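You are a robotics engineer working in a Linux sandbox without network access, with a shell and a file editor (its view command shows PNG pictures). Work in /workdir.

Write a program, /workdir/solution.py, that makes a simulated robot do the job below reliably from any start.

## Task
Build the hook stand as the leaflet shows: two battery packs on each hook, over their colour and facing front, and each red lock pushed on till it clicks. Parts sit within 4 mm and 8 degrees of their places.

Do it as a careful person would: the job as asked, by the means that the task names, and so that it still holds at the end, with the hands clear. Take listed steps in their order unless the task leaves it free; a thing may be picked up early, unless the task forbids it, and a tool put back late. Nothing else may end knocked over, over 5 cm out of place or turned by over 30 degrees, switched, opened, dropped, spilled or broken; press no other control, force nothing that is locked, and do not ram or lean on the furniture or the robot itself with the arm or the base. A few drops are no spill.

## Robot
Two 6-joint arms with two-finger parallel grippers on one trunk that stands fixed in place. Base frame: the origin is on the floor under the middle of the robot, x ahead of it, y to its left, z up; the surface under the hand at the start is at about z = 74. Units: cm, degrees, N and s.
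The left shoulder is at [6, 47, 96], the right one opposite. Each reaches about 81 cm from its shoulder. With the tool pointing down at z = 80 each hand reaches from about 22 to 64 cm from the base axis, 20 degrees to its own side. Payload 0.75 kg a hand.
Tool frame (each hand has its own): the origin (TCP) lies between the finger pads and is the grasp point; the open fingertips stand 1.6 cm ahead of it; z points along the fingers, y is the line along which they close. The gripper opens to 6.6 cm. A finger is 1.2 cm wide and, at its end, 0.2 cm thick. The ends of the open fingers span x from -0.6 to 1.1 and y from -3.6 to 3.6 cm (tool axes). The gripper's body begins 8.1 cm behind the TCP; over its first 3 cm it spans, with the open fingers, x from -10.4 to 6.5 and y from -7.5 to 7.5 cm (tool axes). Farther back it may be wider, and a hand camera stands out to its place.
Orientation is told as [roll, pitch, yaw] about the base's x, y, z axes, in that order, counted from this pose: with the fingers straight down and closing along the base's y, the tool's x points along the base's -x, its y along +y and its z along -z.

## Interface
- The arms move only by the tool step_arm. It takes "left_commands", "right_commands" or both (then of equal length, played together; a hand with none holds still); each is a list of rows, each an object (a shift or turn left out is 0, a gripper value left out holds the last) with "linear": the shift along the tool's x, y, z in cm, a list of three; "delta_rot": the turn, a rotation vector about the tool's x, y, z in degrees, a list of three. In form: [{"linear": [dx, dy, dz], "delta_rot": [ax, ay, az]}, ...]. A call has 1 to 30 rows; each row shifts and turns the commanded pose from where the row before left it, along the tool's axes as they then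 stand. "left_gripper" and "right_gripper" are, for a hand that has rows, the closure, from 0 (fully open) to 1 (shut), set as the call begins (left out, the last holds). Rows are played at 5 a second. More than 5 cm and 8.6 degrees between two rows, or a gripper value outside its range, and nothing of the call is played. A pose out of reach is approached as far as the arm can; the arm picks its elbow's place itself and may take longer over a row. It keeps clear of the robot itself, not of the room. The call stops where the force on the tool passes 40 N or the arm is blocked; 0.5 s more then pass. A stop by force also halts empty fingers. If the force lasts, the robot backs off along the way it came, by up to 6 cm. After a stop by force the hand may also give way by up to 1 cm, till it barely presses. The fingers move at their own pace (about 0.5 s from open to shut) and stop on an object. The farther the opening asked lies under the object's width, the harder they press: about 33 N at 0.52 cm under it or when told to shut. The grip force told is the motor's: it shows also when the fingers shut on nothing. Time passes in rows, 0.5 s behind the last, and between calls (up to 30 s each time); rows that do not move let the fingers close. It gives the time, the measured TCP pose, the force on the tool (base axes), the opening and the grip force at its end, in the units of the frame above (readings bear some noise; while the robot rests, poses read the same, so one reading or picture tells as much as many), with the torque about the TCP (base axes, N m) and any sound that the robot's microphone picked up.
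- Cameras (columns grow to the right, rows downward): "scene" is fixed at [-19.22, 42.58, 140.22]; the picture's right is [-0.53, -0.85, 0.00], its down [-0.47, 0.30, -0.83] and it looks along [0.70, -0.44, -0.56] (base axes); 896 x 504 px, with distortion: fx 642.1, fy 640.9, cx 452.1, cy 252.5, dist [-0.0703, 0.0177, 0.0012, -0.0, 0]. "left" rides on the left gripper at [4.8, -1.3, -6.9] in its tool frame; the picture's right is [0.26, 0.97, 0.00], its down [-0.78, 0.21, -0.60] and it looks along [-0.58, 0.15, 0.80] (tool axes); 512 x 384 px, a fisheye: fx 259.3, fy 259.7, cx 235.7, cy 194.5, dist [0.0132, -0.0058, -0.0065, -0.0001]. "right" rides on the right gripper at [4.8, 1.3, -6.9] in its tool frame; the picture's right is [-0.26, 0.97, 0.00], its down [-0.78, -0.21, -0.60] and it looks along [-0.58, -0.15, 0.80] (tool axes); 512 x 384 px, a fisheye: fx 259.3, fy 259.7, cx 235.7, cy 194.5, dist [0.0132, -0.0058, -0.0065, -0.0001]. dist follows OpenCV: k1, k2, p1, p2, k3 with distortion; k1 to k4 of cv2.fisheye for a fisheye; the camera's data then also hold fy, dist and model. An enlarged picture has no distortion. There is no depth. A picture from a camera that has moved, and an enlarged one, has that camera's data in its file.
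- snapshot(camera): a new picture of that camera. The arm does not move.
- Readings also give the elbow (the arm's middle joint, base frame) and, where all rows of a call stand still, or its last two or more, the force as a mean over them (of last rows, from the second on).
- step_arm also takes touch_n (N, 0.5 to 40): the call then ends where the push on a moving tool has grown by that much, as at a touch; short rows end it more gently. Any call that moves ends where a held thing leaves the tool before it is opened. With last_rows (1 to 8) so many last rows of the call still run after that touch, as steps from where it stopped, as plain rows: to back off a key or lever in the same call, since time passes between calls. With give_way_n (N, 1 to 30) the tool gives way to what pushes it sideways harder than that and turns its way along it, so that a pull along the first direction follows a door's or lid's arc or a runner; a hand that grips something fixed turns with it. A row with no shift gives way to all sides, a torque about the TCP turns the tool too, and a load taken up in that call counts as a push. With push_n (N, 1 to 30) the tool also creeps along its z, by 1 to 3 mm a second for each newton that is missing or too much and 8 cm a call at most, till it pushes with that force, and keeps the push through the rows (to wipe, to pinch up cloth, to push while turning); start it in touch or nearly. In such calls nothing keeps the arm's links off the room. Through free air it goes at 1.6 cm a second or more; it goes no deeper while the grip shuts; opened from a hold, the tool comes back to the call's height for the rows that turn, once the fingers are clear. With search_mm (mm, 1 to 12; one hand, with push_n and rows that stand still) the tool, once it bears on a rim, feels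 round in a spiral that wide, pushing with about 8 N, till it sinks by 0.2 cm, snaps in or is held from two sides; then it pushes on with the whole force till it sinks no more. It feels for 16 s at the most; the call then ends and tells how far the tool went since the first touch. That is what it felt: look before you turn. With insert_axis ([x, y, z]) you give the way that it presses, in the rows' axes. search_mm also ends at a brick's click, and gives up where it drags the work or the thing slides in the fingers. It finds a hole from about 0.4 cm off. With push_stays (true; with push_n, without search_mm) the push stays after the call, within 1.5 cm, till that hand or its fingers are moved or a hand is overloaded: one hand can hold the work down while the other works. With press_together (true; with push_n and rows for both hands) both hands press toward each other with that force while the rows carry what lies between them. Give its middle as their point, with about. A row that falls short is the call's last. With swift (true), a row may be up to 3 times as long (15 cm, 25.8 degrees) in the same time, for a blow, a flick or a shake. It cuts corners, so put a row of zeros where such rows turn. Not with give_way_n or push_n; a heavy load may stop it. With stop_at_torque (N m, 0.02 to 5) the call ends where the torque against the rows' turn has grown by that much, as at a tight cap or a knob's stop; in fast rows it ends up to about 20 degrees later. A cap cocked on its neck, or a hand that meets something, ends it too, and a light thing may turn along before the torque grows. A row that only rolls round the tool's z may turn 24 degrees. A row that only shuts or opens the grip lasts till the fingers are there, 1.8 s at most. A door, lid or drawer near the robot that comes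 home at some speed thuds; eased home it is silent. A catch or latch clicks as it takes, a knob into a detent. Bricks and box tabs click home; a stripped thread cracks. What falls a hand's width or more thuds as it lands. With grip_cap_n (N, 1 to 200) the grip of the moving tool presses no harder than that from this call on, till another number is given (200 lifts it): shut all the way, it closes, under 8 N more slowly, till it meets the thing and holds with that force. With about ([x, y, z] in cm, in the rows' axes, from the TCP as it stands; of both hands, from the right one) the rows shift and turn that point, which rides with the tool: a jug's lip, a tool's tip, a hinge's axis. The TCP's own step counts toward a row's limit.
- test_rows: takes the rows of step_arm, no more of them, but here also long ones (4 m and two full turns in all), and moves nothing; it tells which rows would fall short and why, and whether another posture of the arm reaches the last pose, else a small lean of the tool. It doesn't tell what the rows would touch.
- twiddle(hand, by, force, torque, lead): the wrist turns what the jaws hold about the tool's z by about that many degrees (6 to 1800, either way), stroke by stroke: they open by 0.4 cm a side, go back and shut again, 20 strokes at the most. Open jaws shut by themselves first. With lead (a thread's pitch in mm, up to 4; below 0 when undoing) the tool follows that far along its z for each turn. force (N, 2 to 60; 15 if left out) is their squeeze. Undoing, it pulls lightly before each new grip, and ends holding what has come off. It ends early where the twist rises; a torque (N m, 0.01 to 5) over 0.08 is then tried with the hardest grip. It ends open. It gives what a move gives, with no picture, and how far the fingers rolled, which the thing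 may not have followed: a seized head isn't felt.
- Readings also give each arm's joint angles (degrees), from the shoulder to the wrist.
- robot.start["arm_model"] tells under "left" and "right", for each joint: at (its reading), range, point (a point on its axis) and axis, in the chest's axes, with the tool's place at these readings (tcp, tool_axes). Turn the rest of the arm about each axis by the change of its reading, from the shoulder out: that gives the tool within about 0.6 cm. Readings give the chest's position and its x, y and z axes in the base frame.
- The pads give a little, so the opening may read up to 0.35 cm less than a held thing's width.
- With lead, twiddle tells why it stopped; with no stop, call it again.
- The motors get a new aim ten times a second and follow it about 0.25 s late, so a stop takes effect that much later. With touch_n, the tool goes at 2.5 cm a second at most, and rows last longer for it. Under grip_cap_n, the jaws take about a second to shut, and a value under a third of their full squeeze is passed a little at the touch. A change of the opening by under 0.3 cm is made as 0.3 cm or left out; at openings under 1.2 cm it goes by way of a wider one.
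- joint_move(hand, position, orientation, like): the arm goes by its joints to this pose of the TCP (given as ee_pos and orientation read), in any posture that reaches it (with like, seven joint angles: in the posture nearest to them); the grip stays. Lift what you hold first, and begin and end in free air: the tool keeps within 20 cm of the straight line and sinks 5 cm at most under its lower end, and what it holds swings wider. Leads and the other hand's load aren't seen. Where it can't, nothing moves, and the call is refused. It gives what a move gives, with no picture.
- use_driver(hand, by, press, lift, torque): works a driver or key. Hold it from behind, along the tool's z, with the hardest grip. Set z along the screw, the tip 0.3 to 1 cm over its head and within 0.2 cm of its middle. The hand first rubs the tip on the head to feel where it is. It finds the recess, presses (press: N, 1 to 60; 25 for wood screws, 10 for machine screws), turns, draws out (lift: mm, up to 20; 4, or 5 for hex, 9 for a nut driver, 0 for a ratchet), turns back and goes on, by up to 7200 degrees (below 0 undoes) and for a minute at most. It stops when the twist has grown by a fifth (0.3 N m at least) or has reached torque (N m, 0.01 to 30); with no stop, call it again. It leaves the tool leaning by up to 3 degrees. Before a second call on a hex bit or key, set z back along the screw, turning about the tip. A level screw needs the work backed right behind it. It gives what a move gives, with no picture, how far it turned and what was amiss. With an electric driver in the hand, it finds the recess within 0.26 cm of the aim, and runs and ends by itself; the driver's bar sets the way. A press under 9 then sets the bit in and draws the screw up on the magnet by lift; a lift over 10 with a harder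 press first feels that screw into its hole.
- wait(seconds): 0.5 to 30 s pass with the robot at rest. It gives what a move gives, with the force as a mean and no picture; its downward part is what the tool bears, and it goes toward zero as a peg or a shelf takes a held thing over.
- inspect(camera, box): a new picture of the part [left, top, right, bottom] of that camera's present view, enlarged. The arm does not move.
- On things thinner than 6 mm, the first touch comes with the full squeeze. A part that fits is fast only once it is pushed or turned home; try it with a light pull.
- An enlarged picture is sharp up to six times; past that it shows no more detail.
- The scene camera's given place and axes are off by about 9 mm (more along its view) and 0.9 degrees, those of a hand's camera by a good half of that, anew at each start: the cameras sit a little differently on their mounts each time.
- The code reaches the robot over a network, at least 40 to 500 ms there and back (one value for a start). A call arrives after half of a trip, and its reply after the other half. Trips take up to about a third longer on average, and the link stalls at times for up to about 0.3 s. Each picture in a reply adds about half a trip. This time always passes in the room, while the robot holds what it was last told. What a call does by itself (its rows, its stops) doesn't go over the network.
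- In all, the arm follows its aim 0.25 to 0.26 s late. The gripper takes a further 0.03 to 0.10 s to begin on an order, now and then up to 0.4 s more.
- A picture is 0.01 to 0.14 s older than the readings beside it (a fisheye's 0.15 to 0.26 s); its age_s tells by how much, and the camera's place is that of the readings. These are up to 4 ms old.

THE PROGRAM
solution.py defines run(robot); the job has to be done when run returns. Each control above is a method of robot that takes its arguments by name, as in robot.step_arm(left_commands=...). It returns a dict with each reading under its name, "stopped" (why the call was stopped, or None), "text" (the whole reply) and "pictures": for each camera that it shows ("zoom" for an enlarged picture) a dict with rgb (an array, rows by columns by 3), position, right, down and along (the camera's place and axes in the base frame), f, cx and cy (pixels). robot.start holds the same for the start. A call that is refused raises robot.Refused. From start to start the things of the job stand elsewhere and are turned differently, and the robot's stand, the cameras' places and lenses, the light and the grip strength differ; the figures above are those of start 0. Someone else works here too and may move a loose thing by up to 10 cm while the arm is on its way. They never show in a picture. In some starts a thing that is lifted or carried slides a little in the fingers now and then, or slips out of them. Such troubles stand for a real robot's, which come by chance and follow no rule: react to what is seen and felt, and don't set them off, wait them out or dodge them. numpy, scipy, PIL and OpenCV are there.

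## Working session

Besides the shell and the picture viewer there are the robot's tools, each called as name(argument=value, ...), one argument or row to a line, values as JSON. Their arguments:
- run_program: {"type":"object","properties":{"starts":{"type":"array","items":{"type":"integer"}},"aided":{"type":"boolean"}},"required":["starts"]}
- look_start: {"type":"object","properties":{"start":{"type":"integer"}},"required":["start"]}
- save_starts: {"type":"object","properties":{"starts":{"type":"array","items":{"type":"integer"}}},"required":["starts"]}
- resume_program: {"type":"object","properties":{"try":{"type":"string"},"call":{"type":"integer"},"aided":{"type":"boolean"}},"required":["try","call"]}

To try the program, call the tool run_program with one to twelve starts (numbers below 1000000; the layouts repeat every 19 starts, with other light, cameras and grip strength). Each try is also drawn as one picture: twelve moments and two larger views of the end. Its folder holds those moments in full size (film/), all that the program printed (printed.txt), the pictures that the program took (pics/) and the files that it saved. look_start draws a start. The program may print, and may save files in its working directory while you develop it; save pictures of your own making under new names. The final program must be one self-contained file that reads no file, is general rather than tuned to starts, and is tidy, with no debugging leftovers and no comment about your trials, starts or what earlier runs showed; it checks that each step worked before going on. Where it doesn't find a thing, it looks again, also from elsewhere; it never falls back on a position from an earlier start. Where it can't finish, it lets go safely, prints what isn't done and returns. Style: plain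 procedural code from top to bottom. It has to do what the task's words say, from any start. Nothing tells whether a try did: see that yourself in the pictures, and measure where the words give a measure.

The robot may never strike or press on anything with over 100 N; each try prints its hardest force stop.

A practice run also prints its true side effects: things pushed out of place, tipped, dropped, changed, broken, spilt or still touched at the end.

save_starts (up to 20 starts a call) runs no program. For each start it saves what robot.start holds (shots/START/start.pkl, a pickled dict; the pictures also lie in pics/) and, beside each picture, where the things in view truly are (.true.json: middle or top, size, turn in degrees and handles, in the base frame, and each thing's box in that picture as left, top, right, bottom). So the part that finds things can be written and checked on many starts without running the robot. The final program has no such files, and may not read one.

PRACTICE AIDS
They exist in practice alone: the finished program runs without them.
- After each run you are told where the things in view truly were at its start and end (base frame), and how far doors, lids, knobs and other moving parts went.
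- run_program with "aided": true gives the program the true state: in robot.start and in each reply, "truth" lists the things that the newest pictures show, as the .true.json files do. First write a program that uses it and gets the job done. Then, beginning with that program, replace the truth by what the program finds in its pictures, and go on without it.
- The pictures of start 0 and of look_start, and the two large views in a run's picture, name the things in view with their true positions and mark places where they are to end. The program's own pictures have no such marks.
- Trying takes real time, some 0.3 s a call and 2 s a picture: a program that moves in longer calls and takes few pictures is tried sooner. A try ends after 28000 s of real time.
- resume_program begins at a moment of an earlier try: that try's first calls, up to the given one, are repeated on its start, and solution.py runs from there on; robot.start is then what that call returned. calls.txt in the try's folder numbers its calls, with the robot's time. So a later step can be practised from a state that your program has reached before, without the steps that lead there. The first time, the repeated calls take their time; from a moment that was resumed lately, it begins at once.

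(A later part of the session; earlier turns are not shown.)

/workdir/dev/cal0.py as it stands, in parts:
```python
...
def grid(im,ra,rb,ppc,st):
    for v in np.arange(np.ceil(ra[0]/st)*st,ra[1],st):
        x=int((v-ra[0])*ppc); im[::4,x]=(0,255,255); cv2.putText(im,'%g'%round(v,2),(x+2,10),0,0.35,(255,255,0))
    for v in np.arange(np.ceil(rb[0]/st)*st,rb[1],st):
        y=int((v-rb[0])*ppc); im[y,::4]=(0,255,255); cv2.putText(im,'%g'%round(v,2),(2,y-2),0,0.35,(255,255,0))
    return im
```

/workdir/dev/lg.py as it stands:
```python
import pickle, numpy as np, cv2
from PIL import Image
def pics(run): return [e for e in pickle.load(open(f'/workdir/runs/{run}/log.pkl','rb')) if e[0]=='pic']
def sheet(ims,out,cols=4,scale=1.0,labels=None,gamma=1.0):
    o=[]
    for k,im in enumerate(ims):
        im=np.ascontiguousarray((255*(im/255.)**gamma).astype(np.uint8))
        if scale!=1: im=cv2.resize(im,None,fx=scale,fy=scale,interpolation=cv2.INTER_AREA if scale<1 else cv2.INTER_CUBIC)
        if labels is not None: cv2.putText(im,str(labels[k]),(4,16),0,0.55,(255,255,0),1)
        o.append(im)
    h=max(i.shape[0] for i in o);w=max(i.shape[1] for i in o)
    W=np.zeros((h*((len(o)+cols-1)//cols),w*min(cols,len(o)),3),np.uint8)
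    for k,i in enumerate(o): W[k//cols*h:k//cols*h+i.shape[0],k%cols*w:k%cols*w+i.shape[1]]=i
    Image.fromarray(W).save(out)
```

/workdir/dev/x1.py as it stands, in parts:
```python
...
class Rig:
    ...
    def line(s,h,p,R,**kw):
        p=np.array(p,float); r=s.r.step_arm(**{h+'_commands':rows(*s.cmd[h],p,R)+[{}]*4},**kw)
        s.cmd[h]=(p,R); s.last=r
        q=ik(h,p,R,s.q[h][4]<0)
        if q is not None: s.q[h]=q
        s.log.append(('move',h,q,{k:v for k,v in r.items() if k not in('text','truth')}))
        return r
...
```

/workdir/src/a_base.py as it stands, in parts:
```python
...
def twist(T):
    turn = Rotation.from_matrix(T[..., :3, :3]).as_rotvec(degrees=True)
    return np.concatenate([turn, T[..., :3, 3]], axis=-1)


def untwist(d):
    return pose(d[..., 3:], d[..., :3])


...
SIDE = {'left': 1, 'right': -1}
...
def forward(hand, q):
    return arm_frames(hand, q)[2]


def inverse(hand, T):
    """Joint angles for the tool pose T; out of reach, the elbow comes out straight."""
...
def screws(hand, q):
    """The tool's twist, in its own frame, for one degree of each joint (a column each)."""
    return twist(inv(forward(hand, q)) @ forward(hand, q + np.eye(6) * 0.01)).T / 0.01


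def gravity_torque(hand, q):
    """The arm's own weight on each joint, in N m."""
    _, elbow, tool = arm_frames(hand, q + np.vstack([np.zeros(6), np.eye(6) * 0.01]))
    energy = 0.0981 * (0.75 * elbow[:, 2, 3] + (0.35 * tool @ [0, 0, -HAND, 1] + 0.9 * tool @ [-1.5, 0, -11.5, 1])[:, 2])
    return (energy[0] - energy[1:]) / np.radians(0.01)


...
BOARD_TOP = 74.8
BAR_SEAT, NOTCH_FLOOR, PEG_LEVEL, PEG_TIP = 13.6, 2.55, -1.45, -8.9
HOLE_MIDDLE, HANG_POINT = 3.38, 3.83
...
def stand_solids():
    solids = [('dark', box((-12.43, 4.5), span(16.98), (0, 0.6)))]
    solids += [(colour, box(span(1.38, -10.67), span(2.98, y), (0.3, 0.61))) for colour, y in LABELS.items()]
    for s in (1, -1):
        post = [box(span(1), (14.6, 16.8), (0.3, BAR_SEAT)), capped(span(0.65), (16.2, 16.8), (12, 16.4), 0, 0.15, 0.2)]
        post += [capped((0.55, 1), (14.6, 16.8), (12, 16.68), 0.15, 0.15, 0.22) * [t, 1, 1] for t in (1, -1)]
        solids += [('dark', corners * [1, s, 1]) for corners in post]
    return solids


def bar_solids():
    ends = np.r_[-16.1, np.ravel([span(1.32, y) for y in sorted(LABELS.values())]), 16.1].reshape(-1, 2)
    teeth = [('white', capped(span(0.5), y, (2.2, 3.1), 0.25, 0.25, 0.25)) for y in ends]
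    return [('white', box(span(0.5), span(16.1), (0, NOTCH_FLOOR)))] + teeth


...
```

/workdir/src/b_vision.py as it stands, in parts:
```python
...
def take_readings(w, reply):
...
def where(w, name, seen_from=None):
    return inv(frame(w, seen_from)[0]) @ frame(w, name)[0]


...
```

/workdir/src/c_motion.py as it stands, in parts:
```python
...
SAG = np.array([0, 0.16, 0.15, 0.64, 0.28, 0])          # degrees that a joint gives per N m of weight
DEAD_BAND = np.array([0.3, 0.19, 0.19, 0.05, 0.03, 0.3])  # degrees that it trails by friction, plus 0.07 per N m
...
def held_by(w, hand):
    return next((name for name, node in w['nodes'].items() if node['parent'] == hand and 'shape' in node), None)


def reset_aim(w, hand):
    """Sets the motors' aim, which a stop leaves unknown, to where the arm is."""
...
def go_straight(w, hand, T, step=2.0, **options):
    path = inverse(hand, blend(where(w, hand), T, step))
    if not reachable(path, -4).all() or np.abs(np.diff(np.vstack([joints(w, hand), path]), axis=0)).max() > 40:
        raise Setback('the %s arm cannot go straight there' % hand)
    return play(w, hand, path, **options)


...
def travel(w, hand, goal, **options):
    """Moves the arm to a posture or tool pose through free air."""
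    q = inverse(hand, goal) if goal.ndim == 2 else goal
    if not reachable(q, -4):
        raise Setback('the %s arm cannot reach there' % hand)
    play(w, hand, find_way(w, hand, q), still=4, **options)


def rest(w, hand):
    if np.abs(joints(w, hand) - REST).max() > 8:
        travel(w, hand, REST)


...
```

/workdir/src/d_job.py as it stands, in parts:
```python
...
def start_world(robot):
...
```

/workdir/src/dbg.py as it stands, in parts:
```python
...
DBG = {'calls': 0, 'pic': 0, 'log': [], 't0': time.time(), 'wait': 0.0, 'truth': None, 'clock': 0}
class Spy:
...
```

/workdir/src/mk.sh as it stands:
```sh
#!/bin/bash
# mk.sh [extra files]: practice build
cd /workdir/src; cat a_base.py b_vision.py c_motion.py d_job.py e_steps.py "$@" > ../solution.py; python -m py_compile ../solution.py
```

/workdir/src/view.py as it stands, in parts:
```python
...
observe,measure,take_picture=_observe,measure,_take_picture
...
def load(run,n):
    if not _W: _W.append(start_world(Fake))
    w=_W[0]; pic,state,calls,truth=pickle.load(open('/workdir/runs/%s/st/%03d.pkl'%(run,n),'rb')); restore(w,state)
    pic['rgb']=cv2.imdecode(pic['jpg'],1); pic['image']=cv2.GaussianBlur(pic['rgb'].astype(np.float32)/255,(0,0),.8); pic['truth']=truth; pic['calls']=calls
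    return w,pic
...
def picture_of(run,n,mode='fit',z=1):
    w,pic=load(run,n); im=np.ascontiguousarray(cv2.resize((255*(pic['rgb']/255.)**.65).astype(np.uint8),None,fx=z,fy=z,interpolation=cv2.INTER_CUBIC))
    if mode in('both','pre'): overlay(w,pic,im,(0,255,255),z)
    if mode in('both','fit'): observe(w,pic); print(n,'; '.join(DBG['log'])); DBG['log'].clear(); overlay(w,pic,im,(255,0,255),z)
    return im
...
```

View /tmp/b.png

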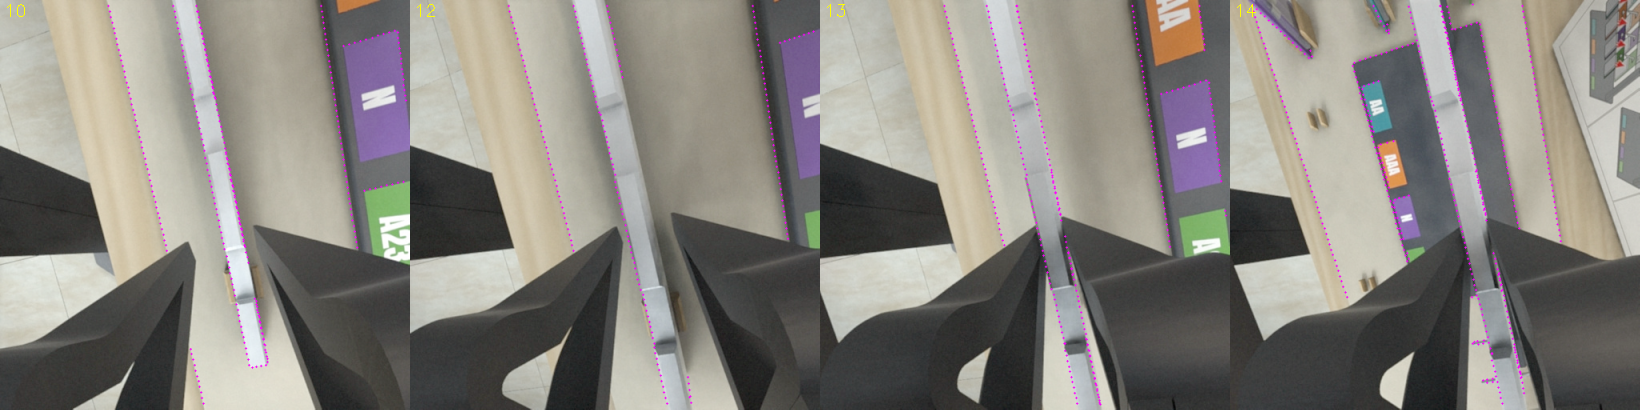

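View /tmp/a.png

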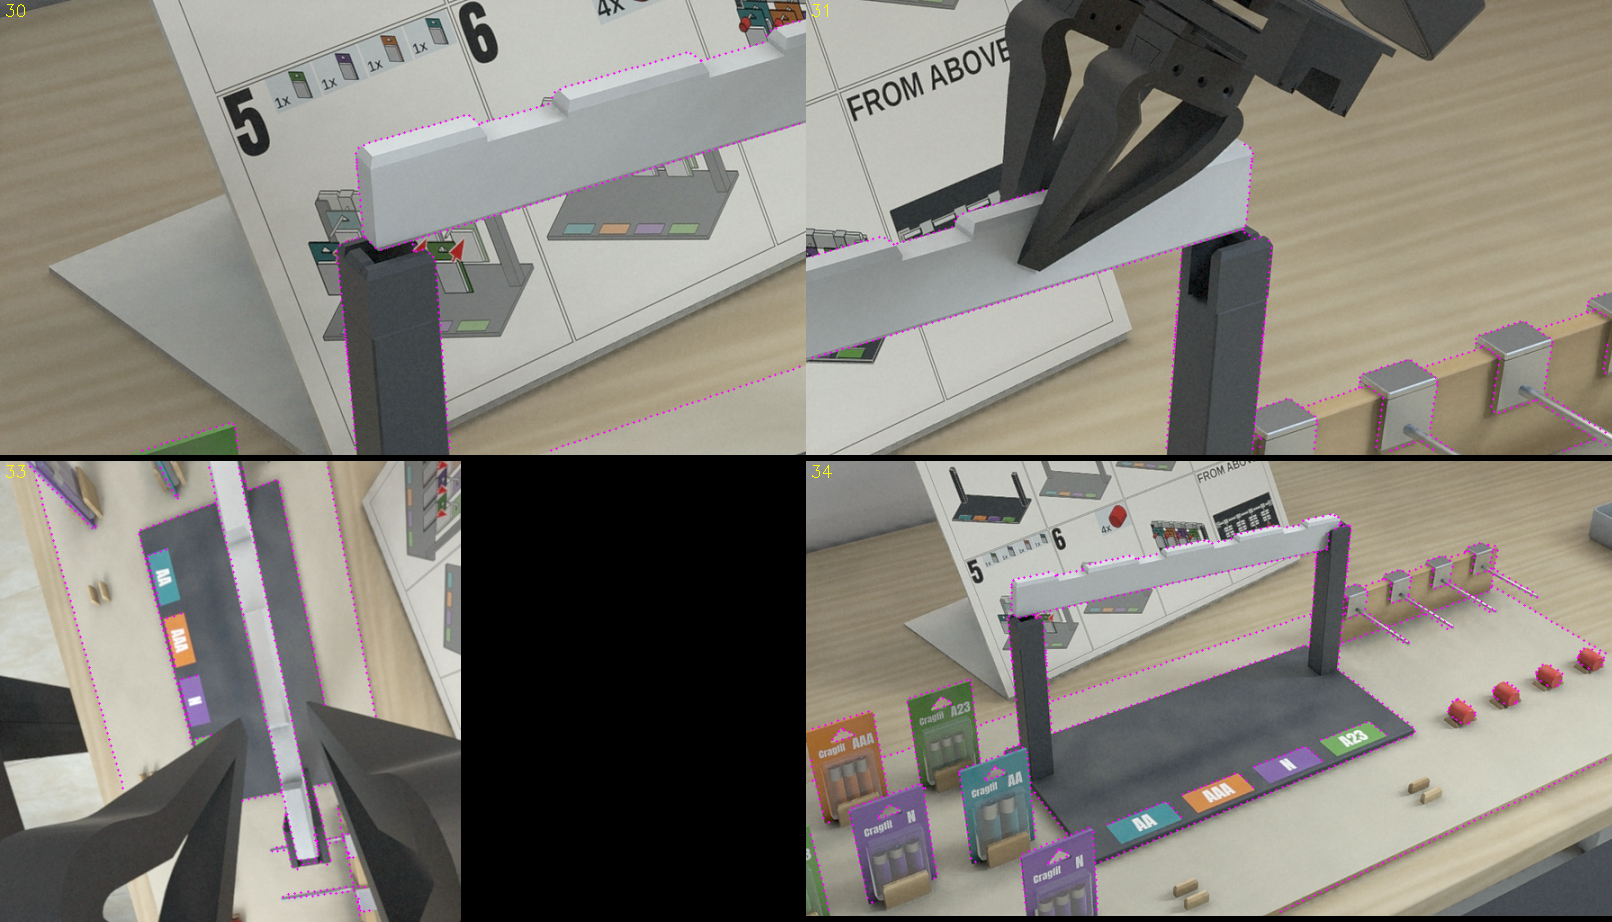

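```bash
cd /workdir; cat > /tmp/crop.py <<'E'
import sys; sys.path.insert(0,'/workdir/src')
from view import *
run,mode,z,cols=sys.argv[1],sys.argv[2],float(sys.argv[3]),int(sys.argv[4]); out=[]
for a in sys.argv[5:]:
    n,x0,y0,x1,y1=map(int,a.split(',')); im=picture_of(run,n,mode,z); out.append(im[int(y0*z):int(y1*z),int(x0*z):int(x1*z)])
sheet(out,'/tmp/a.png',cols)
E
cp /tmp/crop.py src/crop.py; python src/crop.py 009_start0 fit 2.5 2 30,360,80,680,390 31,330,130,650,400 >/dev/null
```

```text
(no output)
```

View /tmp/a.png

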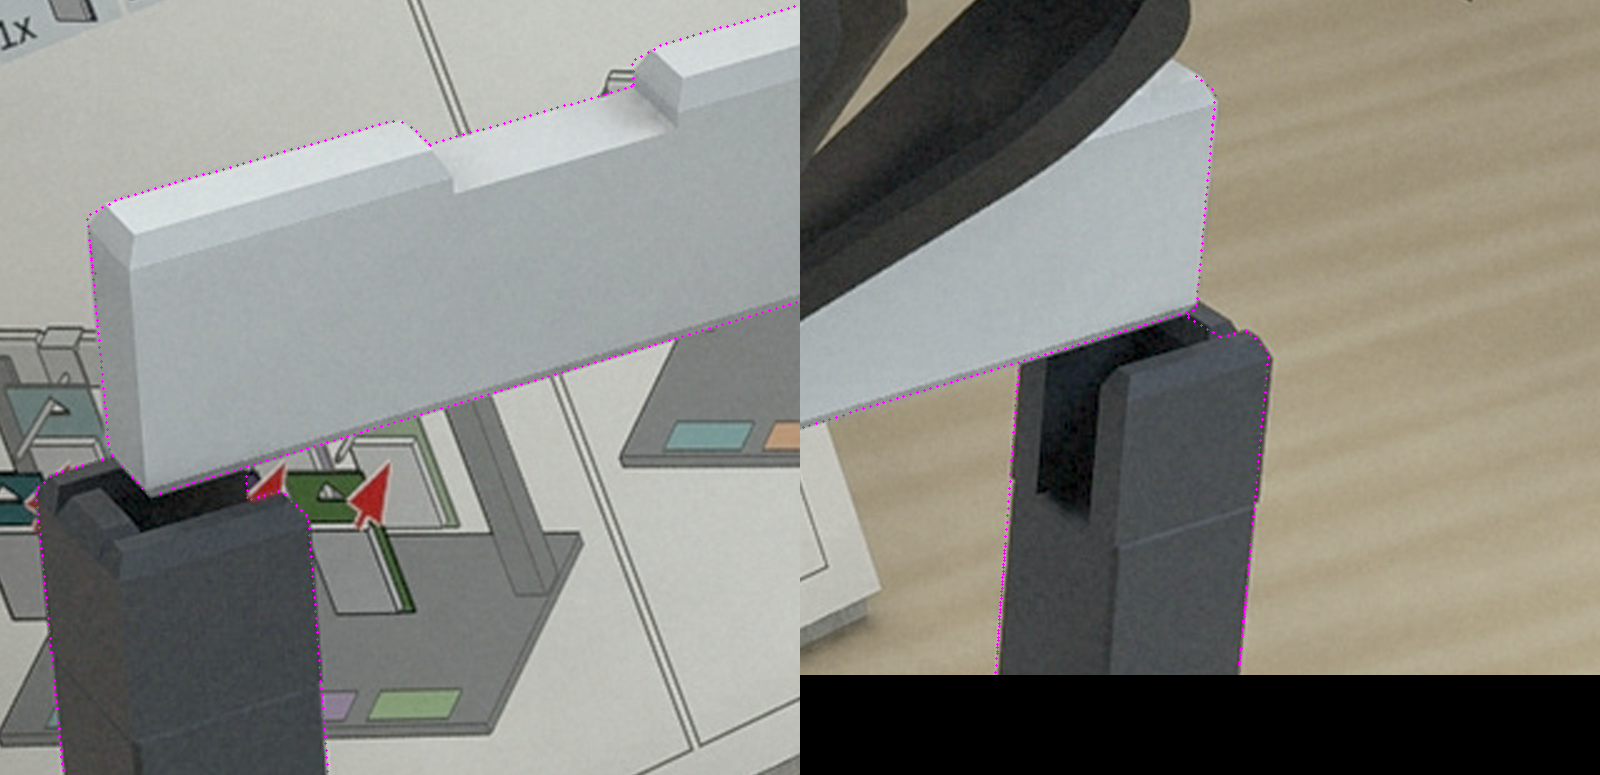

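```bash
cd /workdir; cat >> src/view.py <<'E'
def hit(w,pic,node,px,axis,val):
    M=where(w,pic['camera'],node); d=M[:3,:3]@np.r_[(np.array(px,float)-pic['centre'])/pic['f'],1]; o=M[:3,3]
    return (o+d*(val-o[axis])/d[axis]).round(2)
E
cat > /tmp/t3.py <<'E'
import sys; sys.path.insert(0,'/workdir/src')
from view import *
w,pic=load('009_start0',31); observe(w,pic)
f=lambda x,y:((x-800+.5)/2.5-.5+330,(y+.5)/2.5-.5+130)
for p in ((1038,492),(1089,519),(1012,478),(1116,546),(1100,385),(1043,370)): print(p,hit(w,pic,'stand',f(*p),1,-14.6))
for p in ((1116,546),(1255,505),(1270,358),(1128,395)): print(p,hit(w,pic,'stand',f(*p),0,-1))
w,pic=load('009_start0',30); observe(w,pic)
f=lambda x,y:((x+.5)/2.5-.5+360,(y+.5)/2.5-.5+80)
for p in ((66,497),(85,490),(118,530),(101,540),(140,530),(72,478)): print(p,hit(w,pic,'stand',f(*p),2,16.68),hit(w,pic,'stand',f(*p),2,16.5))
for p in ((131,268),(452,176),(454,192),(677,127),(676,113),(146,478)): print(p,hit(w,pic,'crossbar',f(*p),0,-.5))
for p in ((134,235),(108,206),(424,152),(683,78),(655,52)): print(p,hit(w,pic,'crossbar',f(*p),2,3.1))
E
python /tmp/t3.py; grep -n "step_arm" runs/009_start0/calls.txt | sed -n '50,53p' | cut -c1-300
```

```text
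(1038, 492) [  0.44 -14.6   14.54]
(1089, 519) [ -0.56 -14.6   14.63]
(1012, 478) [  0.96 -14.6   14.5 ]
(1116, 546) [ -1.11 -14.6   14.51]
(1100, 385) [ -0.56 -14.6   16.43]
(1043, 370) [  0.53 -14.6   16.16]
(1116, 546) [ -1.   -14.69  14.44]
(1255, 505) [ -1.   -16.82  14.41]
(1270, 358) [ -1.   -16.83  16.39]
(1128, 395) [ -1.   -14.68  16.47]
(66, 497) [ 0.35 16.73 16.68] [ 0.63 16.61 16.5 ]
(85, 490) [ 0.38 16.5  16.68] [ 0.65 16.38 16.5 ]
(118, 530) [-0.53 16.54 16.68] [-0.26 16.43 16.5 ]
(101, 540) [-0.62 16.78 16.68] [-0.35 16.66 16.5 ]
(140, 530) [-0.65 16.35 16.68] [-0.38 16.23 16.5 ]
(72, 478) [ 0.67 16.51 16.68] [ 0.95 16.4  16.5 ]
(131, 268) [-0.5  16.08  2.72]
(452, 176) [-0.5  12.42  2.72]
(454, 192) [-0.5  12.41  2.52]
(677, 127) [-0.5   9.79  2.53]
(676, 113) [-0.5   9.79  2.7 ]
(146, 478) [-0.5  16.13  0.22]
(134, 235) [-0.52 16.03  3.1 ]
(108, 206) [ 0.16 16.    3.1 ]
(424, 152) [-0.52 12.73  3.1 ]
(683, 78) [-0.52  9.7   3.1 ]
(655, 52) [0.13 9.69 3.1 ]
83:83 128.4 s step_arm
84:84 130.0 s step_arm
86:86 132.0 s step_arm
87:87 134.2 s step_arm
```

```bash
cd /workdir/src; sed -i 's/BAR_SEAT, NOTCH_FLOOR, PEG_LEVEL, PEG_TIP = 13.6, 2.55/BAR_SEAT, NOTCH_FLOOR, PEG_LEVEL, PEG_TIP = 14.55, 2.52/; s/capped(span(0.5), y, (2.2, 3.1), 0.25, 0.25, 0.25)/capped(span(0.5), y, (2.2, 3.1), 0.18, 0.18, 0.35)/; s/capped(span(0.65), (16.2, 16.8), (12, 16.4), 0, 0.15, 0.2)/capped(span(0.65), (16.2, 16.8), (12, 16.68), 0, 0.15, 0.22)/' a_base.py
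cat >> dbg.py <<'E'


_play = play
DBG['plays'] = []


def play(w, hand, path, *a, **k):
    arm = w['nodes'][hand]; before = arm['q'].copy(); aim0 = inverse(hand, arm['aim']); zero = arm['zero'].copy()
    r = _play(w, hand, path, *a, **k)
    DBG['plays'].append(dict(hand=hand, call=DBG['calls'], before=before, aim0=aim0, aim=inverse(hand, arm['aim']), path=np.array(path) - zero, after=arm['q'].copy(), free=k.get('free', True), load=held_by(w, hand), force=r[hand + '_contact_force']))
    if len(DBG['plays']) % 5 == 0: pickle.dump(DBG['plays'], open('plays.pkl', 'wb'))
    return r
E
cat > x_c.py <<'E'


def run(robot):
    w = start_world(Spy(robot))
    for h in SIDE: reset_aim(w, h)
    for h in SIDE: rest(w, h)
    rnd = np.random.default_rng(0)
    for hand, q in (('left', (50, 25, 70, -20, 50, 150)), ('right', (40, 15, 85, 20, 70, 20)), ('left', (20, 5, 100, 0, 60, 0))):
        travel(w, hand, np.array(q, float)); T0 = where(w, hand)
        for k in range(45):
            size = (0.15, 0.15, 0.4, 0.08, 1.5)[k % 5]
            T = T0 if k % 15 == 0 else where(w, hand) @ untwist(rnd.normal(size=6) * size * np.repeat([1.5, .6], 3))
            go_straight(w, hand, T, still=(2, 3, 4, 8)[k % 4])
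        rest(w, hand)
    pickle.dump(DBG['plays'], open('plays.pkl', 'wb'))
E
./mk.sh dbg.py x_c.py
```

```text
(no output)
```

run_program(
  starts=[0,11],
)

```text
start 0: the program ran to its end; ended at 260 s after 145 calls; force stops 0; side effects: none; picture: runs/010_start0/film.png
truly, at the start (base frame, cm): notched crossbar middle [35.8, -5.0, 76.3], turned -90.0 degrees; display hook middle [55.3, -27.2, 79.5], turned -90.0 degrees; battery pack middle [59.3, 34.5, 79.5], turned -90.0 degrees; battery pack middle [48.3, 17.3, 79.5], turned -90.0 degrees; display hook middle [55.3, -33.0, 79.5], turned -90.0 degrees; battery pack middle [59.3, 25.9, 79.5], turned -90.0 degrees; battery pack middle [37.3, 34.5, 79.5], turned -90.0 degrees; display hook middle [55.3, -38.8, 79.5], turned -90.0 degrees; battery pack middle [48.3, 25.9, 79.5], turned -90.0 degrees; battery pack middle [37.3, 17.3, 79.5], turned -90.0 degrees; display hook middle [55.3, -44.6, 79.5], turned -90.0 degrees; battery pack middle [59.3, 17.3, 79.5], turned -90.0 degrees; battery pack middle [48.3, 34.5, 79.5], turned -90.0 degrees; stop lock middle [42.3, -27.2, 75.7], turned -90.0 degrees; stop lock middle [42.3, -33.0, 75.7], turned -90.0 degrees; stop lock middle [42.3, -38.8, 75.7], turned -90.0 degrees
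truly, at the end (base frame, cm): notched crossbar middle [35.8, -5.0, 76.3], turned -90.0 degrees; display hook middle [55.3, -27.2, 79.5], turned -90.0 degrees; battery pack middle [59.3, 34.5, 79.5], turned -90.0 degrees; battery pack middle [48.3, 17.3, 79.5], turned -90.0 degrees; display hook middle [55.3, -33.0, 79.5], turned -90.0 degrees; battery pack middle [59.3, 25.9, 79.5], turned -90.0 degrees; battery pack middle [37.3, 34.5, 79.5], turned -90.0 degrees; display hook middle [55.3, -38.8, 79.5], turned -90.0 degrees; battery pack middle [48.3, 25.9, 79.5], turned -90.0 degrees; battery pack middle [37.3, 17.3, 79.5], turned -90.0 degrees; display hook middle [55.3, -44.6, 79.5], turned -90.0 degrees; battery pack middle [59.3, 17.3, 79.5], turned -90.0 degrees; battery pack middle [48.3, 34.5, 79.5], turned -90.0 degrees; stop lock middle [42.3, -27.2, 75.7], turned -90.0 degrees; stop lock middle [42.3, -33.0, 75.7], turned -90.0 degrees; stop lock middle [42.3, -38.8, 75.7], turned -90.0 degrees

start 11: the program ran to its end; ended at 261 s after 145 calls; force stops 0; side effects: none; picture: runs/010_start11/film.png
truly, at the start (base frame, cm): notched crossbar middle [30.8, -5.0, 76.3], turned -90.0 degrees; display hook middle [50.3, -27.2, 79.5], turned -90.0 degrees; battery pack middle [54.3, 34.5, 79.5], turned -90.0 degrees; battery pack middle [43.3, 17.3, 79.5], turned -90.0 degrees; display hook middle [50.3, -33.0, 79.5], turned -90.0 degrees; battery pack middle [54.3, 25.9, 79.5], turned -90.0 degrees; battery pack middle [32.3, 34.5, 79.5], turned -90.0 degrees; display hook middle [50.3, -38.8, 79.5], turned -90.0 degrees; battery pack middle [43.3, 25.9, 79.5], turned -90.0 degrees; battery pack middle [32.3, 17.3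, 79.5], turned -90.0 degrees; display hook middle [50.3, -44.6, 79.5], turned -90.0 degrees; battery pack middle [54.3, 17.3, 79.5], turned -90.0 degrees; battery pack middle [43.3, 34.5, 79.5], turned -90.0 degrees; stop lock middle [37.3, -27.2, 75.7], turned -90.0 degrees; stop lock middle [37.3, -33.0, 75.7], turned -90.0 degrees; stop lock middle [37.3, -38.8, 75.7], turned -90.0 degrees
truly, at the end (base frame, cm): notched crossbar middle [30.8, -5.0, 76.3], turned -90.0 degrees; display hook middle [50.3, -27.2, 79.5], turned -90.0 degrees; battery pack middle [54.3, 34.5, 79.5], turned -90.0 degrees; battery pack middle [43.3, 17.3, 79.5], turned -90.0 degrees; display hook middle [50.3, -33.0, 79.5], turned -90.0 degrees; battery pack middle [54.3, 25.9, 79.5], turned -90.0 degrees; battery pack middle [32.3, 34.5, 79.5], turned -90.0 degrees; display hook middle [50.3, -38.8, 79.5], turned -90.0 degrees; battery pack middle [43.3, 25.9, 79.5], turned -90.0 degrees; battery pack middle [32.3, 17.3, 79.5], turned -90.0 degrees; display hook middle [50.3, -44.6, 79.5], turned -90.0 degrees; battery pack middle [54.3, 17.3, 79.5], turned -90.0 degrees; battery pack middle [43.3, 34.5, 79.5], turned -90.0 degrees; stop lock middle [37.3, -27.2, 75.7], turned -90.0 degrees; stop lock middle [37.3, -33.0, 75.7], turned -90.0 degrees; stop lock middle [37.3, -38.8, 75.7], turned -90.0 degrees
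```

```bash
cd /workdir; cat > /tmp/t4.py <<'E'
import sys; sys.path.insert(0,'/workdir/src')
from view import *
import matplotlib; matplotlib.use('Agg'); import matplotlib.pyplot as plt
fig,ax=plt.subplots(4,6,figsize=(18,10))
for r,run in enumerate(('010_start0','010_start11')):
    P=pickle.load(open('/workdir/runs/%s/plays.pkl'%run,'rb'))
    for k,p in enumerate(P):
        G=gravity_torque(p['hand'],p['after']); lag=p['aim']+SAG*G-p['after']; mv=p['after']-p['before']; err=p['after']-p['path'][-1]
        c='rgb'[0 if k<48 else 1 if k<96 else 2]
        for j in range(6):
            ax[2*r,j].plot(np.clip(mv[j],-1.5,1.5),lag[j],c+'.'); ax[2*r+1,j].plot(np.clip(p['path'][-1][j]-p['before'][j],-1.5,1.5),err[j],c+'.')
    E=np.array([twist(inv(forward(p['hand'],p['path'][-1]))@forward(p['hand'],p['after'])) for p in P]); print(np.percentile(norm(E[:,3:],axis=1),[50,80,95]))
for a in ax.ravel(): a.grid()
plt.tight_layout(); plt.savefig('/tmp/a.png',dpi=85)
E
python /tmp/t4.py
```

```text
Traceback (most recent call last):
  File "/tmp/t4.py", line 3, in <module>
    import matplotlib; matplotlib.use('Agg'); import matplotlib.pyplot as plt
    ^^^^^^^^^^^^^^^^^
ModuleNotFoundError: No module named 'matplotlib'
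```

View /tmp/a.png

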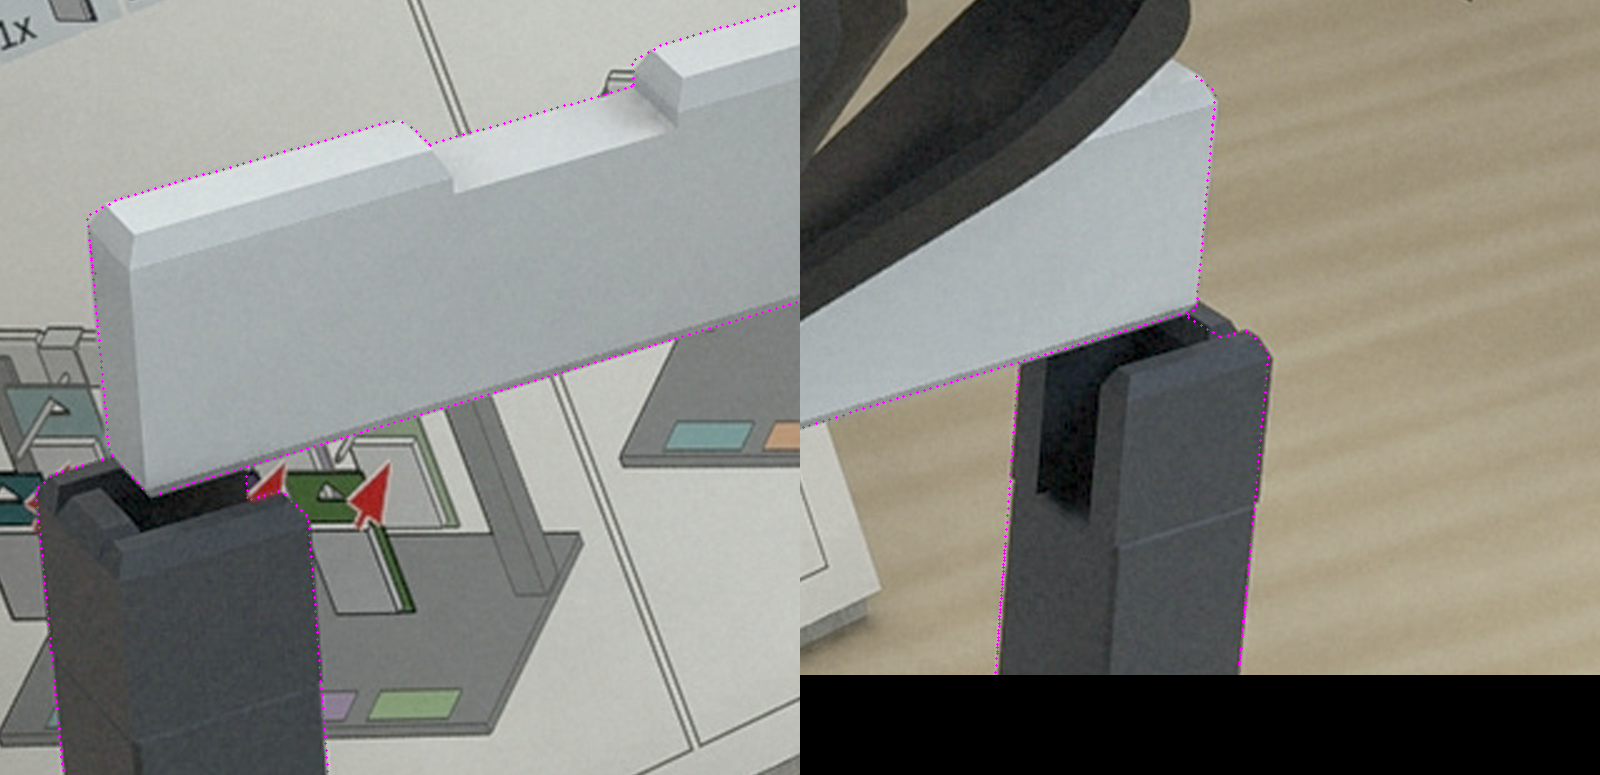

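```bash
cd /workdir; cat >> src/view.py <<'E'
def scatter(series,xr,yr,title='',S=(260,220)):
    im=np.full((S[1],S[0],3),255,np.uint8); f=lambda x,y:(int((x-xr[0])/(xr[1]-xr[0])*(S[0]-10)+5),int((yr[1]-y)/(yr[1]-yr[0])*(S[1]-10)+5))
    for v in np.linspace(*yr,9): cv2.line(im,f(xr[0],v),f(xr[1],v),(150,150,150) if abs(v)<1e-9 else (225,225,225))
    cv2.line(im,f(0,yr[0]),f(0,yr[1]),(150,150,150))
    for x,y,c in series: cv2.circle(im,f(np.clip(x,*xr),np.clip(y,*yr)),2,c,-1)
    cv2.putText(im,title,(6,16),0,.45,(0,0,0)); return im
E
cat > /tmp/t4.py <<'E'
import sys; sys.path.insert(0,'/workdir/src')
from view import *
ims=[]
for r,run in enumerate(('010_start0','010_start11')):
    P=pickle.load(open('/workdir/runs/%s/plays.pkl'%run,'rb')); A=[[] for j in range(6)]; B=[[] for j in range(6)]
    for k,p in enumerate(P):
        G=gravity_torque(p['hand'],p['after']); lag=p['aim']+SAG*G-p['after']; mv=p['after']-p['before']; err=p['after']-p['path'][-1]
        c=[(255,0,0),(0,160,0),(0,0,255)][0 if k<48 else 1 if k<96 else 2]
        for j in range(6): A[j].append((mv[j],lag[j],c)); B[j].append((p['path'][-1][j]-p['before'][j],err[j],c))
    ims+=[scatter(a,(-1.5,1.5),(-.8,.8),'lag vs move +-.8') for a in A]+[scatter(a,(-1.5,1.5),(-.4,.4),'err vs wanted +-.4') for a in B]
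    E=np.array([twist(inv(forward(p['hand'],p['path'][-1]))@forward(p['hand'],p['after'])) for p in P]); print(np.percentile(norm(E[:,3:],axis=1),[50,80,95]))
sheet(ims,'/tmp/a.png',6)
E
python /tmp/t4.py
```

```text
[0.13 0.21 0.32]
[0.13 0.23 0.3 ]
```

View /tmp/a.png

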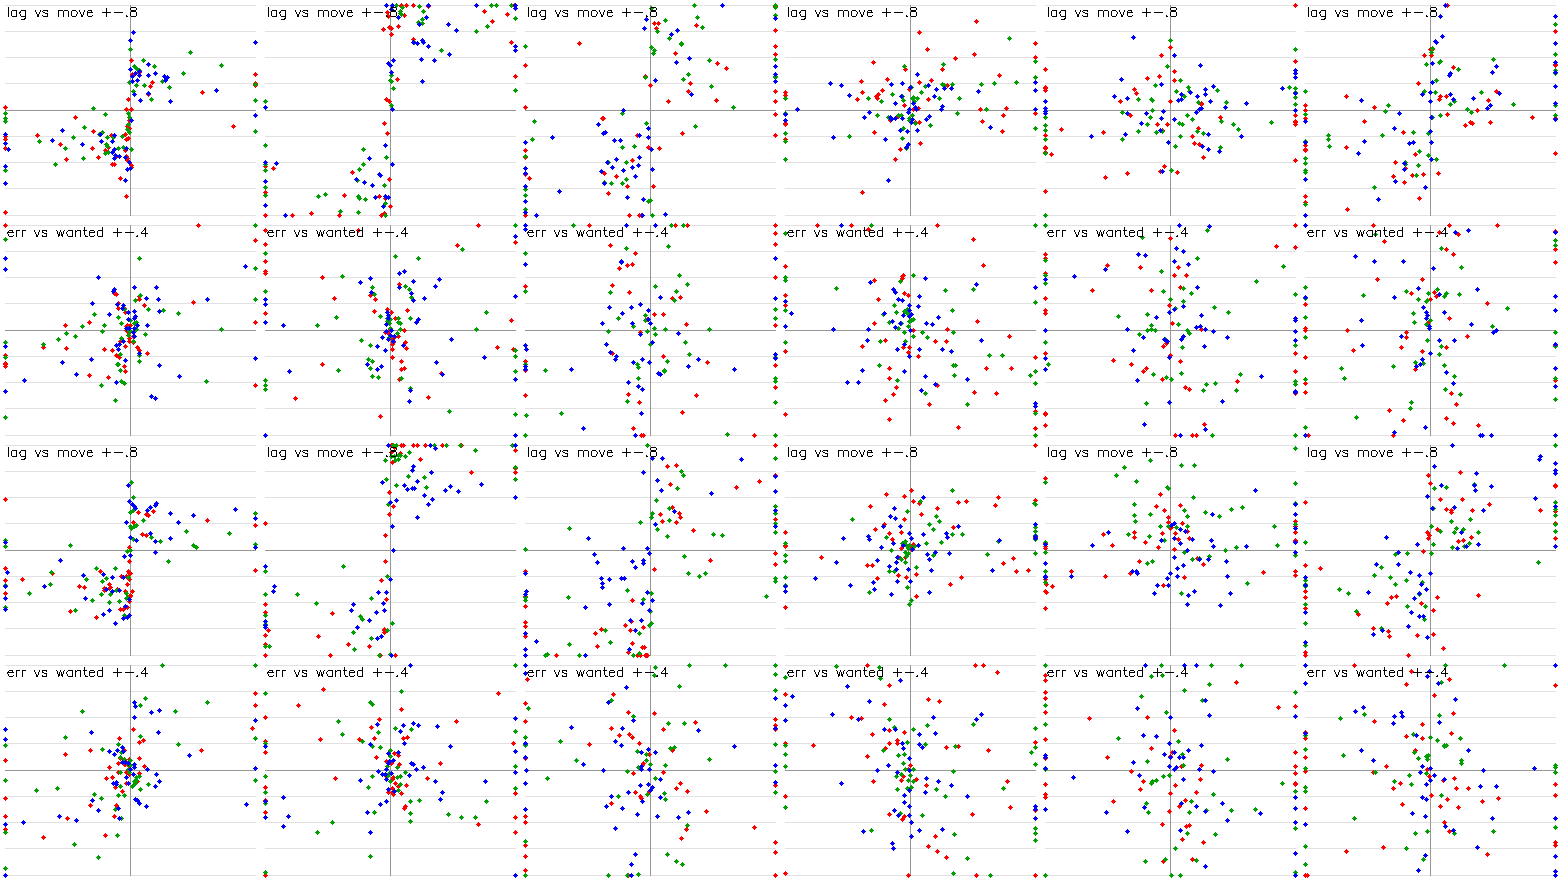

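```bash
cd /workdir; cat > /tmp/t5.py <<'E'
import sys; sys.path.insert(0,'/workdir/src')
from view import *
for r,run in enumerate(('010_start0','010_start11')):
    P=pickle.load(open('/workdir/runs/%s/plays.pkl'%run,'rb')); R=[];M=[];S=[];X=[]
    idx=0
    for k,p in enumerate(P):
        G=gravity_torque(p['hand'],p['after']); lag=p['aim']+SAG*G-p['after']; mv=p['after']-p['before']
        res=lag-np.sign(mv)*(DEAD_BAND+.07*np.abs(G))*[1,1,1,.5,.5,1]; R.append(res); M.append(mv); X.append(screws(p['hand'],p['after'])@res)
        if r==0 and 3<=k<26: print(k,(2,3,4,8)[(k-3)%4],'dAim',(p['aim']-p['aim0']),'mv',mv,'lag',lag)
    R,M,X=map(np.array,(R,M,X))
    for a,b in ((3,48),(50,95),(97,142)):
        ok=(np.abs(M[a:b,[0,1,2,5]])>.04).all(1)
        print('sd joints',R[a:b][ok].std(0),'sd cart',X[a:b][ok].std(0),'n',ok.sum(),'autocorr',[round(np.corrcoef(R[a:b-1,j],R[a+1:b,j])[0,1],2) for j in (3,4)],'by still',[R[a+i:b:4,3:5].std(0).mean().round(2) for i in range(4)])
    print(np.corrcoef(R[3:48].T))
E
python /tmp/t5.py
```

```text
3 2 dAim [-0.26 -0.2  -0.14  0.08  0.24 -0.4 ] mv [ 0.02 -0.   -0.05 -0.06  0.09  0.12] lag [ 0.    0.06  0.26  0.03 -0.47  0.08]
4 3 dAim [-0.09  0.47 -0.44 -0.03  0.19 -0.57] mv [-0.01 -0.08  0.11 -0.1  -0.41 -0.32] lag [-0.08  0.61 -0.29  0.11  0.13 -0.17]
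5 4 dAim [-0.66 -2.33  2.81 -0.66 -2.19  1.34] mv [-0.38 -0.94  2.09 -0.63 -1.78  1.23] lag [-0.36 -0.79  0.42  0.08 -0.29 -0.06]
6 8 dAim [-0.16  1.41 -0.96  0.56  0.42 -0.68] mv [-0.16 -0.01  0.04  0.45 -0.13 -0.29] lag [-0.36  0.63 -0.58  0.18  0.26 -0.45]
7 2 dAim [ 0.12  1.26 -2.01  0.77 -2.03 -0.45] mv [-0.01  1.23 -2.28  1.11 -1.43 -1.  ] lag [-0.22  0.68 -0.31 -0.16 -0.34  0.11]
8 3 dAim [-0.21 -1.6   1.18 -0.21 -0.18  0.67] mv [ 0.01 -0.45  0.8  -0.58 -0.48  0.71] lag [-0.44 -0.48  0.08  0.22 -0.04  0.07]
9 4 dAim [ 0.18  1.47 -1.07  0.27  0.35 -0.65] mv [-0.04  0.14 -0.13  0.26 -0.11 -0.08] lag [-0.22  0.86 -0.86  0.23  0.42 -0.5 ]
10 8 dAim [-0.32  1.42 -2.47  0.86  1.07 -1.39] mv [-0.26  1.49 -2.83  1.12  1.6  -1.88] lag [-0.29  0.8  -0.49 -0.04 -0.11 -0.  ]
11 2 dAim [ 0.14 -0.38  1.18 -0.26 -0.41  0.64] mv [-0.01  0.04  0.49 -0.39 -0.59  0.73] lag [-0.14  0.38  0.2   0.09  0.07 -0.09]
12 3 dAim [ -0.95  -3.8    8.48  -4.7  -10.16   3.68] mv [-0.83 -2.59  8.2  -4.38 -9.97  3.24] lag [-0.26 -0.87  0.49 -0.22 -0.12  0.35]
13 4 dAim [-0.16  1.6  -1.51  1.07  0.55 -1.63] mv [-0.23  0.11 -0.55  0.84  0.38 -1.  ] lag [-0.19  0.63 -0.48  0.    0.05 -0.28]
14 8 dAim [ 0.59 -0.32 -0.14 -0.2   0.37 -0.36] mv [ 0.02  0.08 -0.56 -0.14  0.38 -0.67] lag [ 0.38  0.23 -0.07 -0.05  0.04  0.02]
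15 2 dAim [-1.09 -1.85  3.21 -1.15 -3.01  1.02] mv [-0.66 -0.61  2.36 -0.57 -2.68  0.22] lag [-0.06 -1.02  0.79 -0.63 -0.28  0.83]
16 3 dAim [ 0.03  0.49 -0.02  0.02  0.02 -0.36] mv [-0.04 -0.01  0.11 -0.43 -0.15  0.01] lag [ 0.01 -0.53  0.66 -0.17 -0.11  0.46]
17 4 dAim [-2.1  -3.77  5.32  5.94 -6.33 -6.79] mv [-2.11 -3.89  5.92  5.76 -6.59 -6.36] lag [ 0.02 -0.46  0.07 -0.03  0.17  0.03]
18 8 dAim [  5.21   6.61 -14.34  -2.48  21.85   5.96] mv [  5.03   5.06 -13.26  -2.56  21.61   5.66] lag [ 0.2   1.15 -1.02  0.11  0.37  0.34]
19 2 dAim [-0.56  0.25 -0.5   0.57  0.11 -1.14] mv [-0.05  0.2  -0.25  0.22  0.01 -0.13] lag [-0.31  1.2  -1.28  0.46  0.48 -0.67]
20 3 dAim [-0.44 -1.94  2.44  0.74 -1.94 -0.21] mv [-0.45  0.    0.81  0.78 -1.31 -0.79] lag [-0.3  -0.73  0.35  0.42 -0.15 -0.09]
21 4 dAim [ 0.14  0.52 -0.07 -0.31  0.12  0.7 ] mv [-0.03 -0.03  0.22  0.1  -0.28  0.28] lag [-0.12 -0.18  0.07  0.01  0.24  0.32]
22 8 dAim [-1.18  2.13 -2.4  -0.33  2.32 -3.2 ] mv [-1.11  1.46 -2.35 -0.23  2.94 -2.81] lag [-0.2   0.52  0.02 -0.08 -0.38 -0.06]
23 2 dAim [-0.2   0.37 -0.88  1.02  0.73 -0.65] mv [-0.03  0.17 -0.28  0.54  0.05 -0.21] lag [-0.37  0.72 -0.58  0.39  0.3  -0.5 ]
24 3 dAim [ 0.84  0.2  -0.01 -0.69 -0.2   0.89] mv [ 0.27  0.13 -0.2  -0.41  0.36  0.49] lag [ 0.21  0.78 -0.38  0.11 -0.26 -0.09]
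25 4 dAim [-0.82 -2.61  2.84 -0.18 -1.45  0.27] mv [-0.44 -1.4   2.65 -0.44 -1.86  0.21] lag [-0.16 -0.44 -0.19  0.36  0.15 -0.04]
sd joints [0.17 0.3  0.46 0.26 0.3  0.32] sd cart [0.16 0.18 0.2  0.13 0.12 0.16] n 23 autocorr [np.float64(0.18), np.float64(-0.03)] by still [np.float64(0.28), np.float64(0.23), np.float64(0.22), np.float64(0.28)]
sd joints [0.13 0.18 0.27 0.19 0.23 0.25] sd cart [0.17 0.13 0.2  0.09 0.11 0.1 ] n 28 autocorr [np.float64(-0.09), np.float64(0.15)] by still [np.float64(0.25), np.float64(0.17), np.float64(0.16), np.float64(0.12)]
sd joints [0.14 0.16 0.31 0.16 0.19 0.27] sd cart [0.12 0.24 0.17 0.15 0.08 0.11] n 24 autocorr [np.float64(0.09), np.float64(0.22)] by still [np.float64(0.19), np.float64(0.17), np.float64(0.16), np.float64(0.16)]
[[ 1.    0.01 -0.   -0.44  0.2   0.56]
 [ 0.01  1.   -0.53 -0.12  0.35 -0.12]
 [-0.   -0.53  1.   -0.19 -0.82  0.2 ]
 [-0.44 -0.12 -0.19  1.    0.18 -0.66]
 [ 0.2   0.35 -0.82  0.18  1.   -0.13]
 [ 0.56 -0.12  0.2  -0.66 -0.13  1.  ]]
sd joints [0.13 0.23 0.27 0.29 0.2  0.26] sd cart [0.17 0.16 0.16 0.11 0.11 0.13] n 27 autocorr [np.float64(0.18), np.float64(0.01)] by still [np.float64(0.21), np.float64(0.23), np.float64(0.24), np.float64(0.19)]
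sd joints [0.16 0.19 0.36 0.18 0.24 0.19] sd cart [0.19 0.17 0.16 0.11 0.12 0.11] n 26 autocorr [np.float64(0.05), np.float64(0.01)] by still [np.float64(0.21), np.float64(0.19), np.float64(0.25), np.float64(0.21)]
sd joints [0.15 0.29 0.33 0.15 0.21 0.24] sd cart [0.12 0.28 0.19 0.14 0.11 0.18] n 29 autocorr [np.float64(-0.03), np.float64(0.17)] by still [np.float64(0.21), np.float64(0.18), np.float64(0.14), np.float64(0.18)]
[[ 1.    0.18 -0.05 -0.4  -0.15  0.58]
 [ 0.18  1.   -0.42  0.13  0.22 -0.03]
 [-0.05 -0.42  1.   -0.06 -0.76  0.08]
 [-0.4   0.13 -0.06  1.    0.13 -0.75]
 [-0.15  0.22 -0.76  0.13  1.   -0.16]
 [ 0.58 -0.03  0.08 -0.75 -0.16  1.  ]]
```

```bash
cd /workdir/src; cat > x_c.py <<'E'


def run(robot):
    w = start_world(Spy(robot)); r = w['robot']; hand = 'left'
    reset_aim(w, hand); travel(w, hand, np.array((20, 5, 100, 0, 60, 0), float))
    def trial(tag, f, n=12):
        Q = []
        for k in range(n):
            take_readings(w, f(k)); Q.append(w['nodes'][hand]['q'].copy())
        Q = np.array(Q); print(tag, 'sd even', Q[2::2].std(0), 'odd', Q[3::2].std(0), 'clock', DBG['clock'])
        return Q
    print(trial('still', lambda k: r.step_arm(left_commands=[{}] * 3))[:5])
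    trial('wait', lambda k: r.wait(seconds=.5), 6)
    for d in (0.01, 0.3, 1.5):
        trial('z%g' % d, lambda k: r.step_arm(left_commands=[{'linear': [0, 0, d * (-1) ** k]}] + [{}] * 3), 14)
    trial('no still', lambda k: r.step_arm(left_commands=[{'linear': [0, 0, 1.5 * (-1) ** k]}]), 14)
    trial('fine', lambda k: r.step_arm(left_commands=[{'linear': [0, 0, .15 * (-1) ** k]}] * 10 + [{}] * 3), 14)
    trial('touch', lambda k: r.step_arm(left_commands=[{'linear': [0, 0, 1.5 * (-1) ** k]}] + [{}] * 3, touch_n=20), 14)
    trial('give', lambda k: r.step_arm(left_commands=[{'linear': [0, 0, 1.5 * (-1) ** k]}] + [{}] * 3, give_way_n=20), 14)
    p = DBG['last']
    trial('joint', lambda k: r.joint_move(hand=hand, position=list(np.add(p['left_ee_pos'], [0, 0, 1.5 * (k % 2)])), orientation=p['left_orientation']), 14)
E
./mk.sh dbg.py x_c.py
```

```text
(no output)
```

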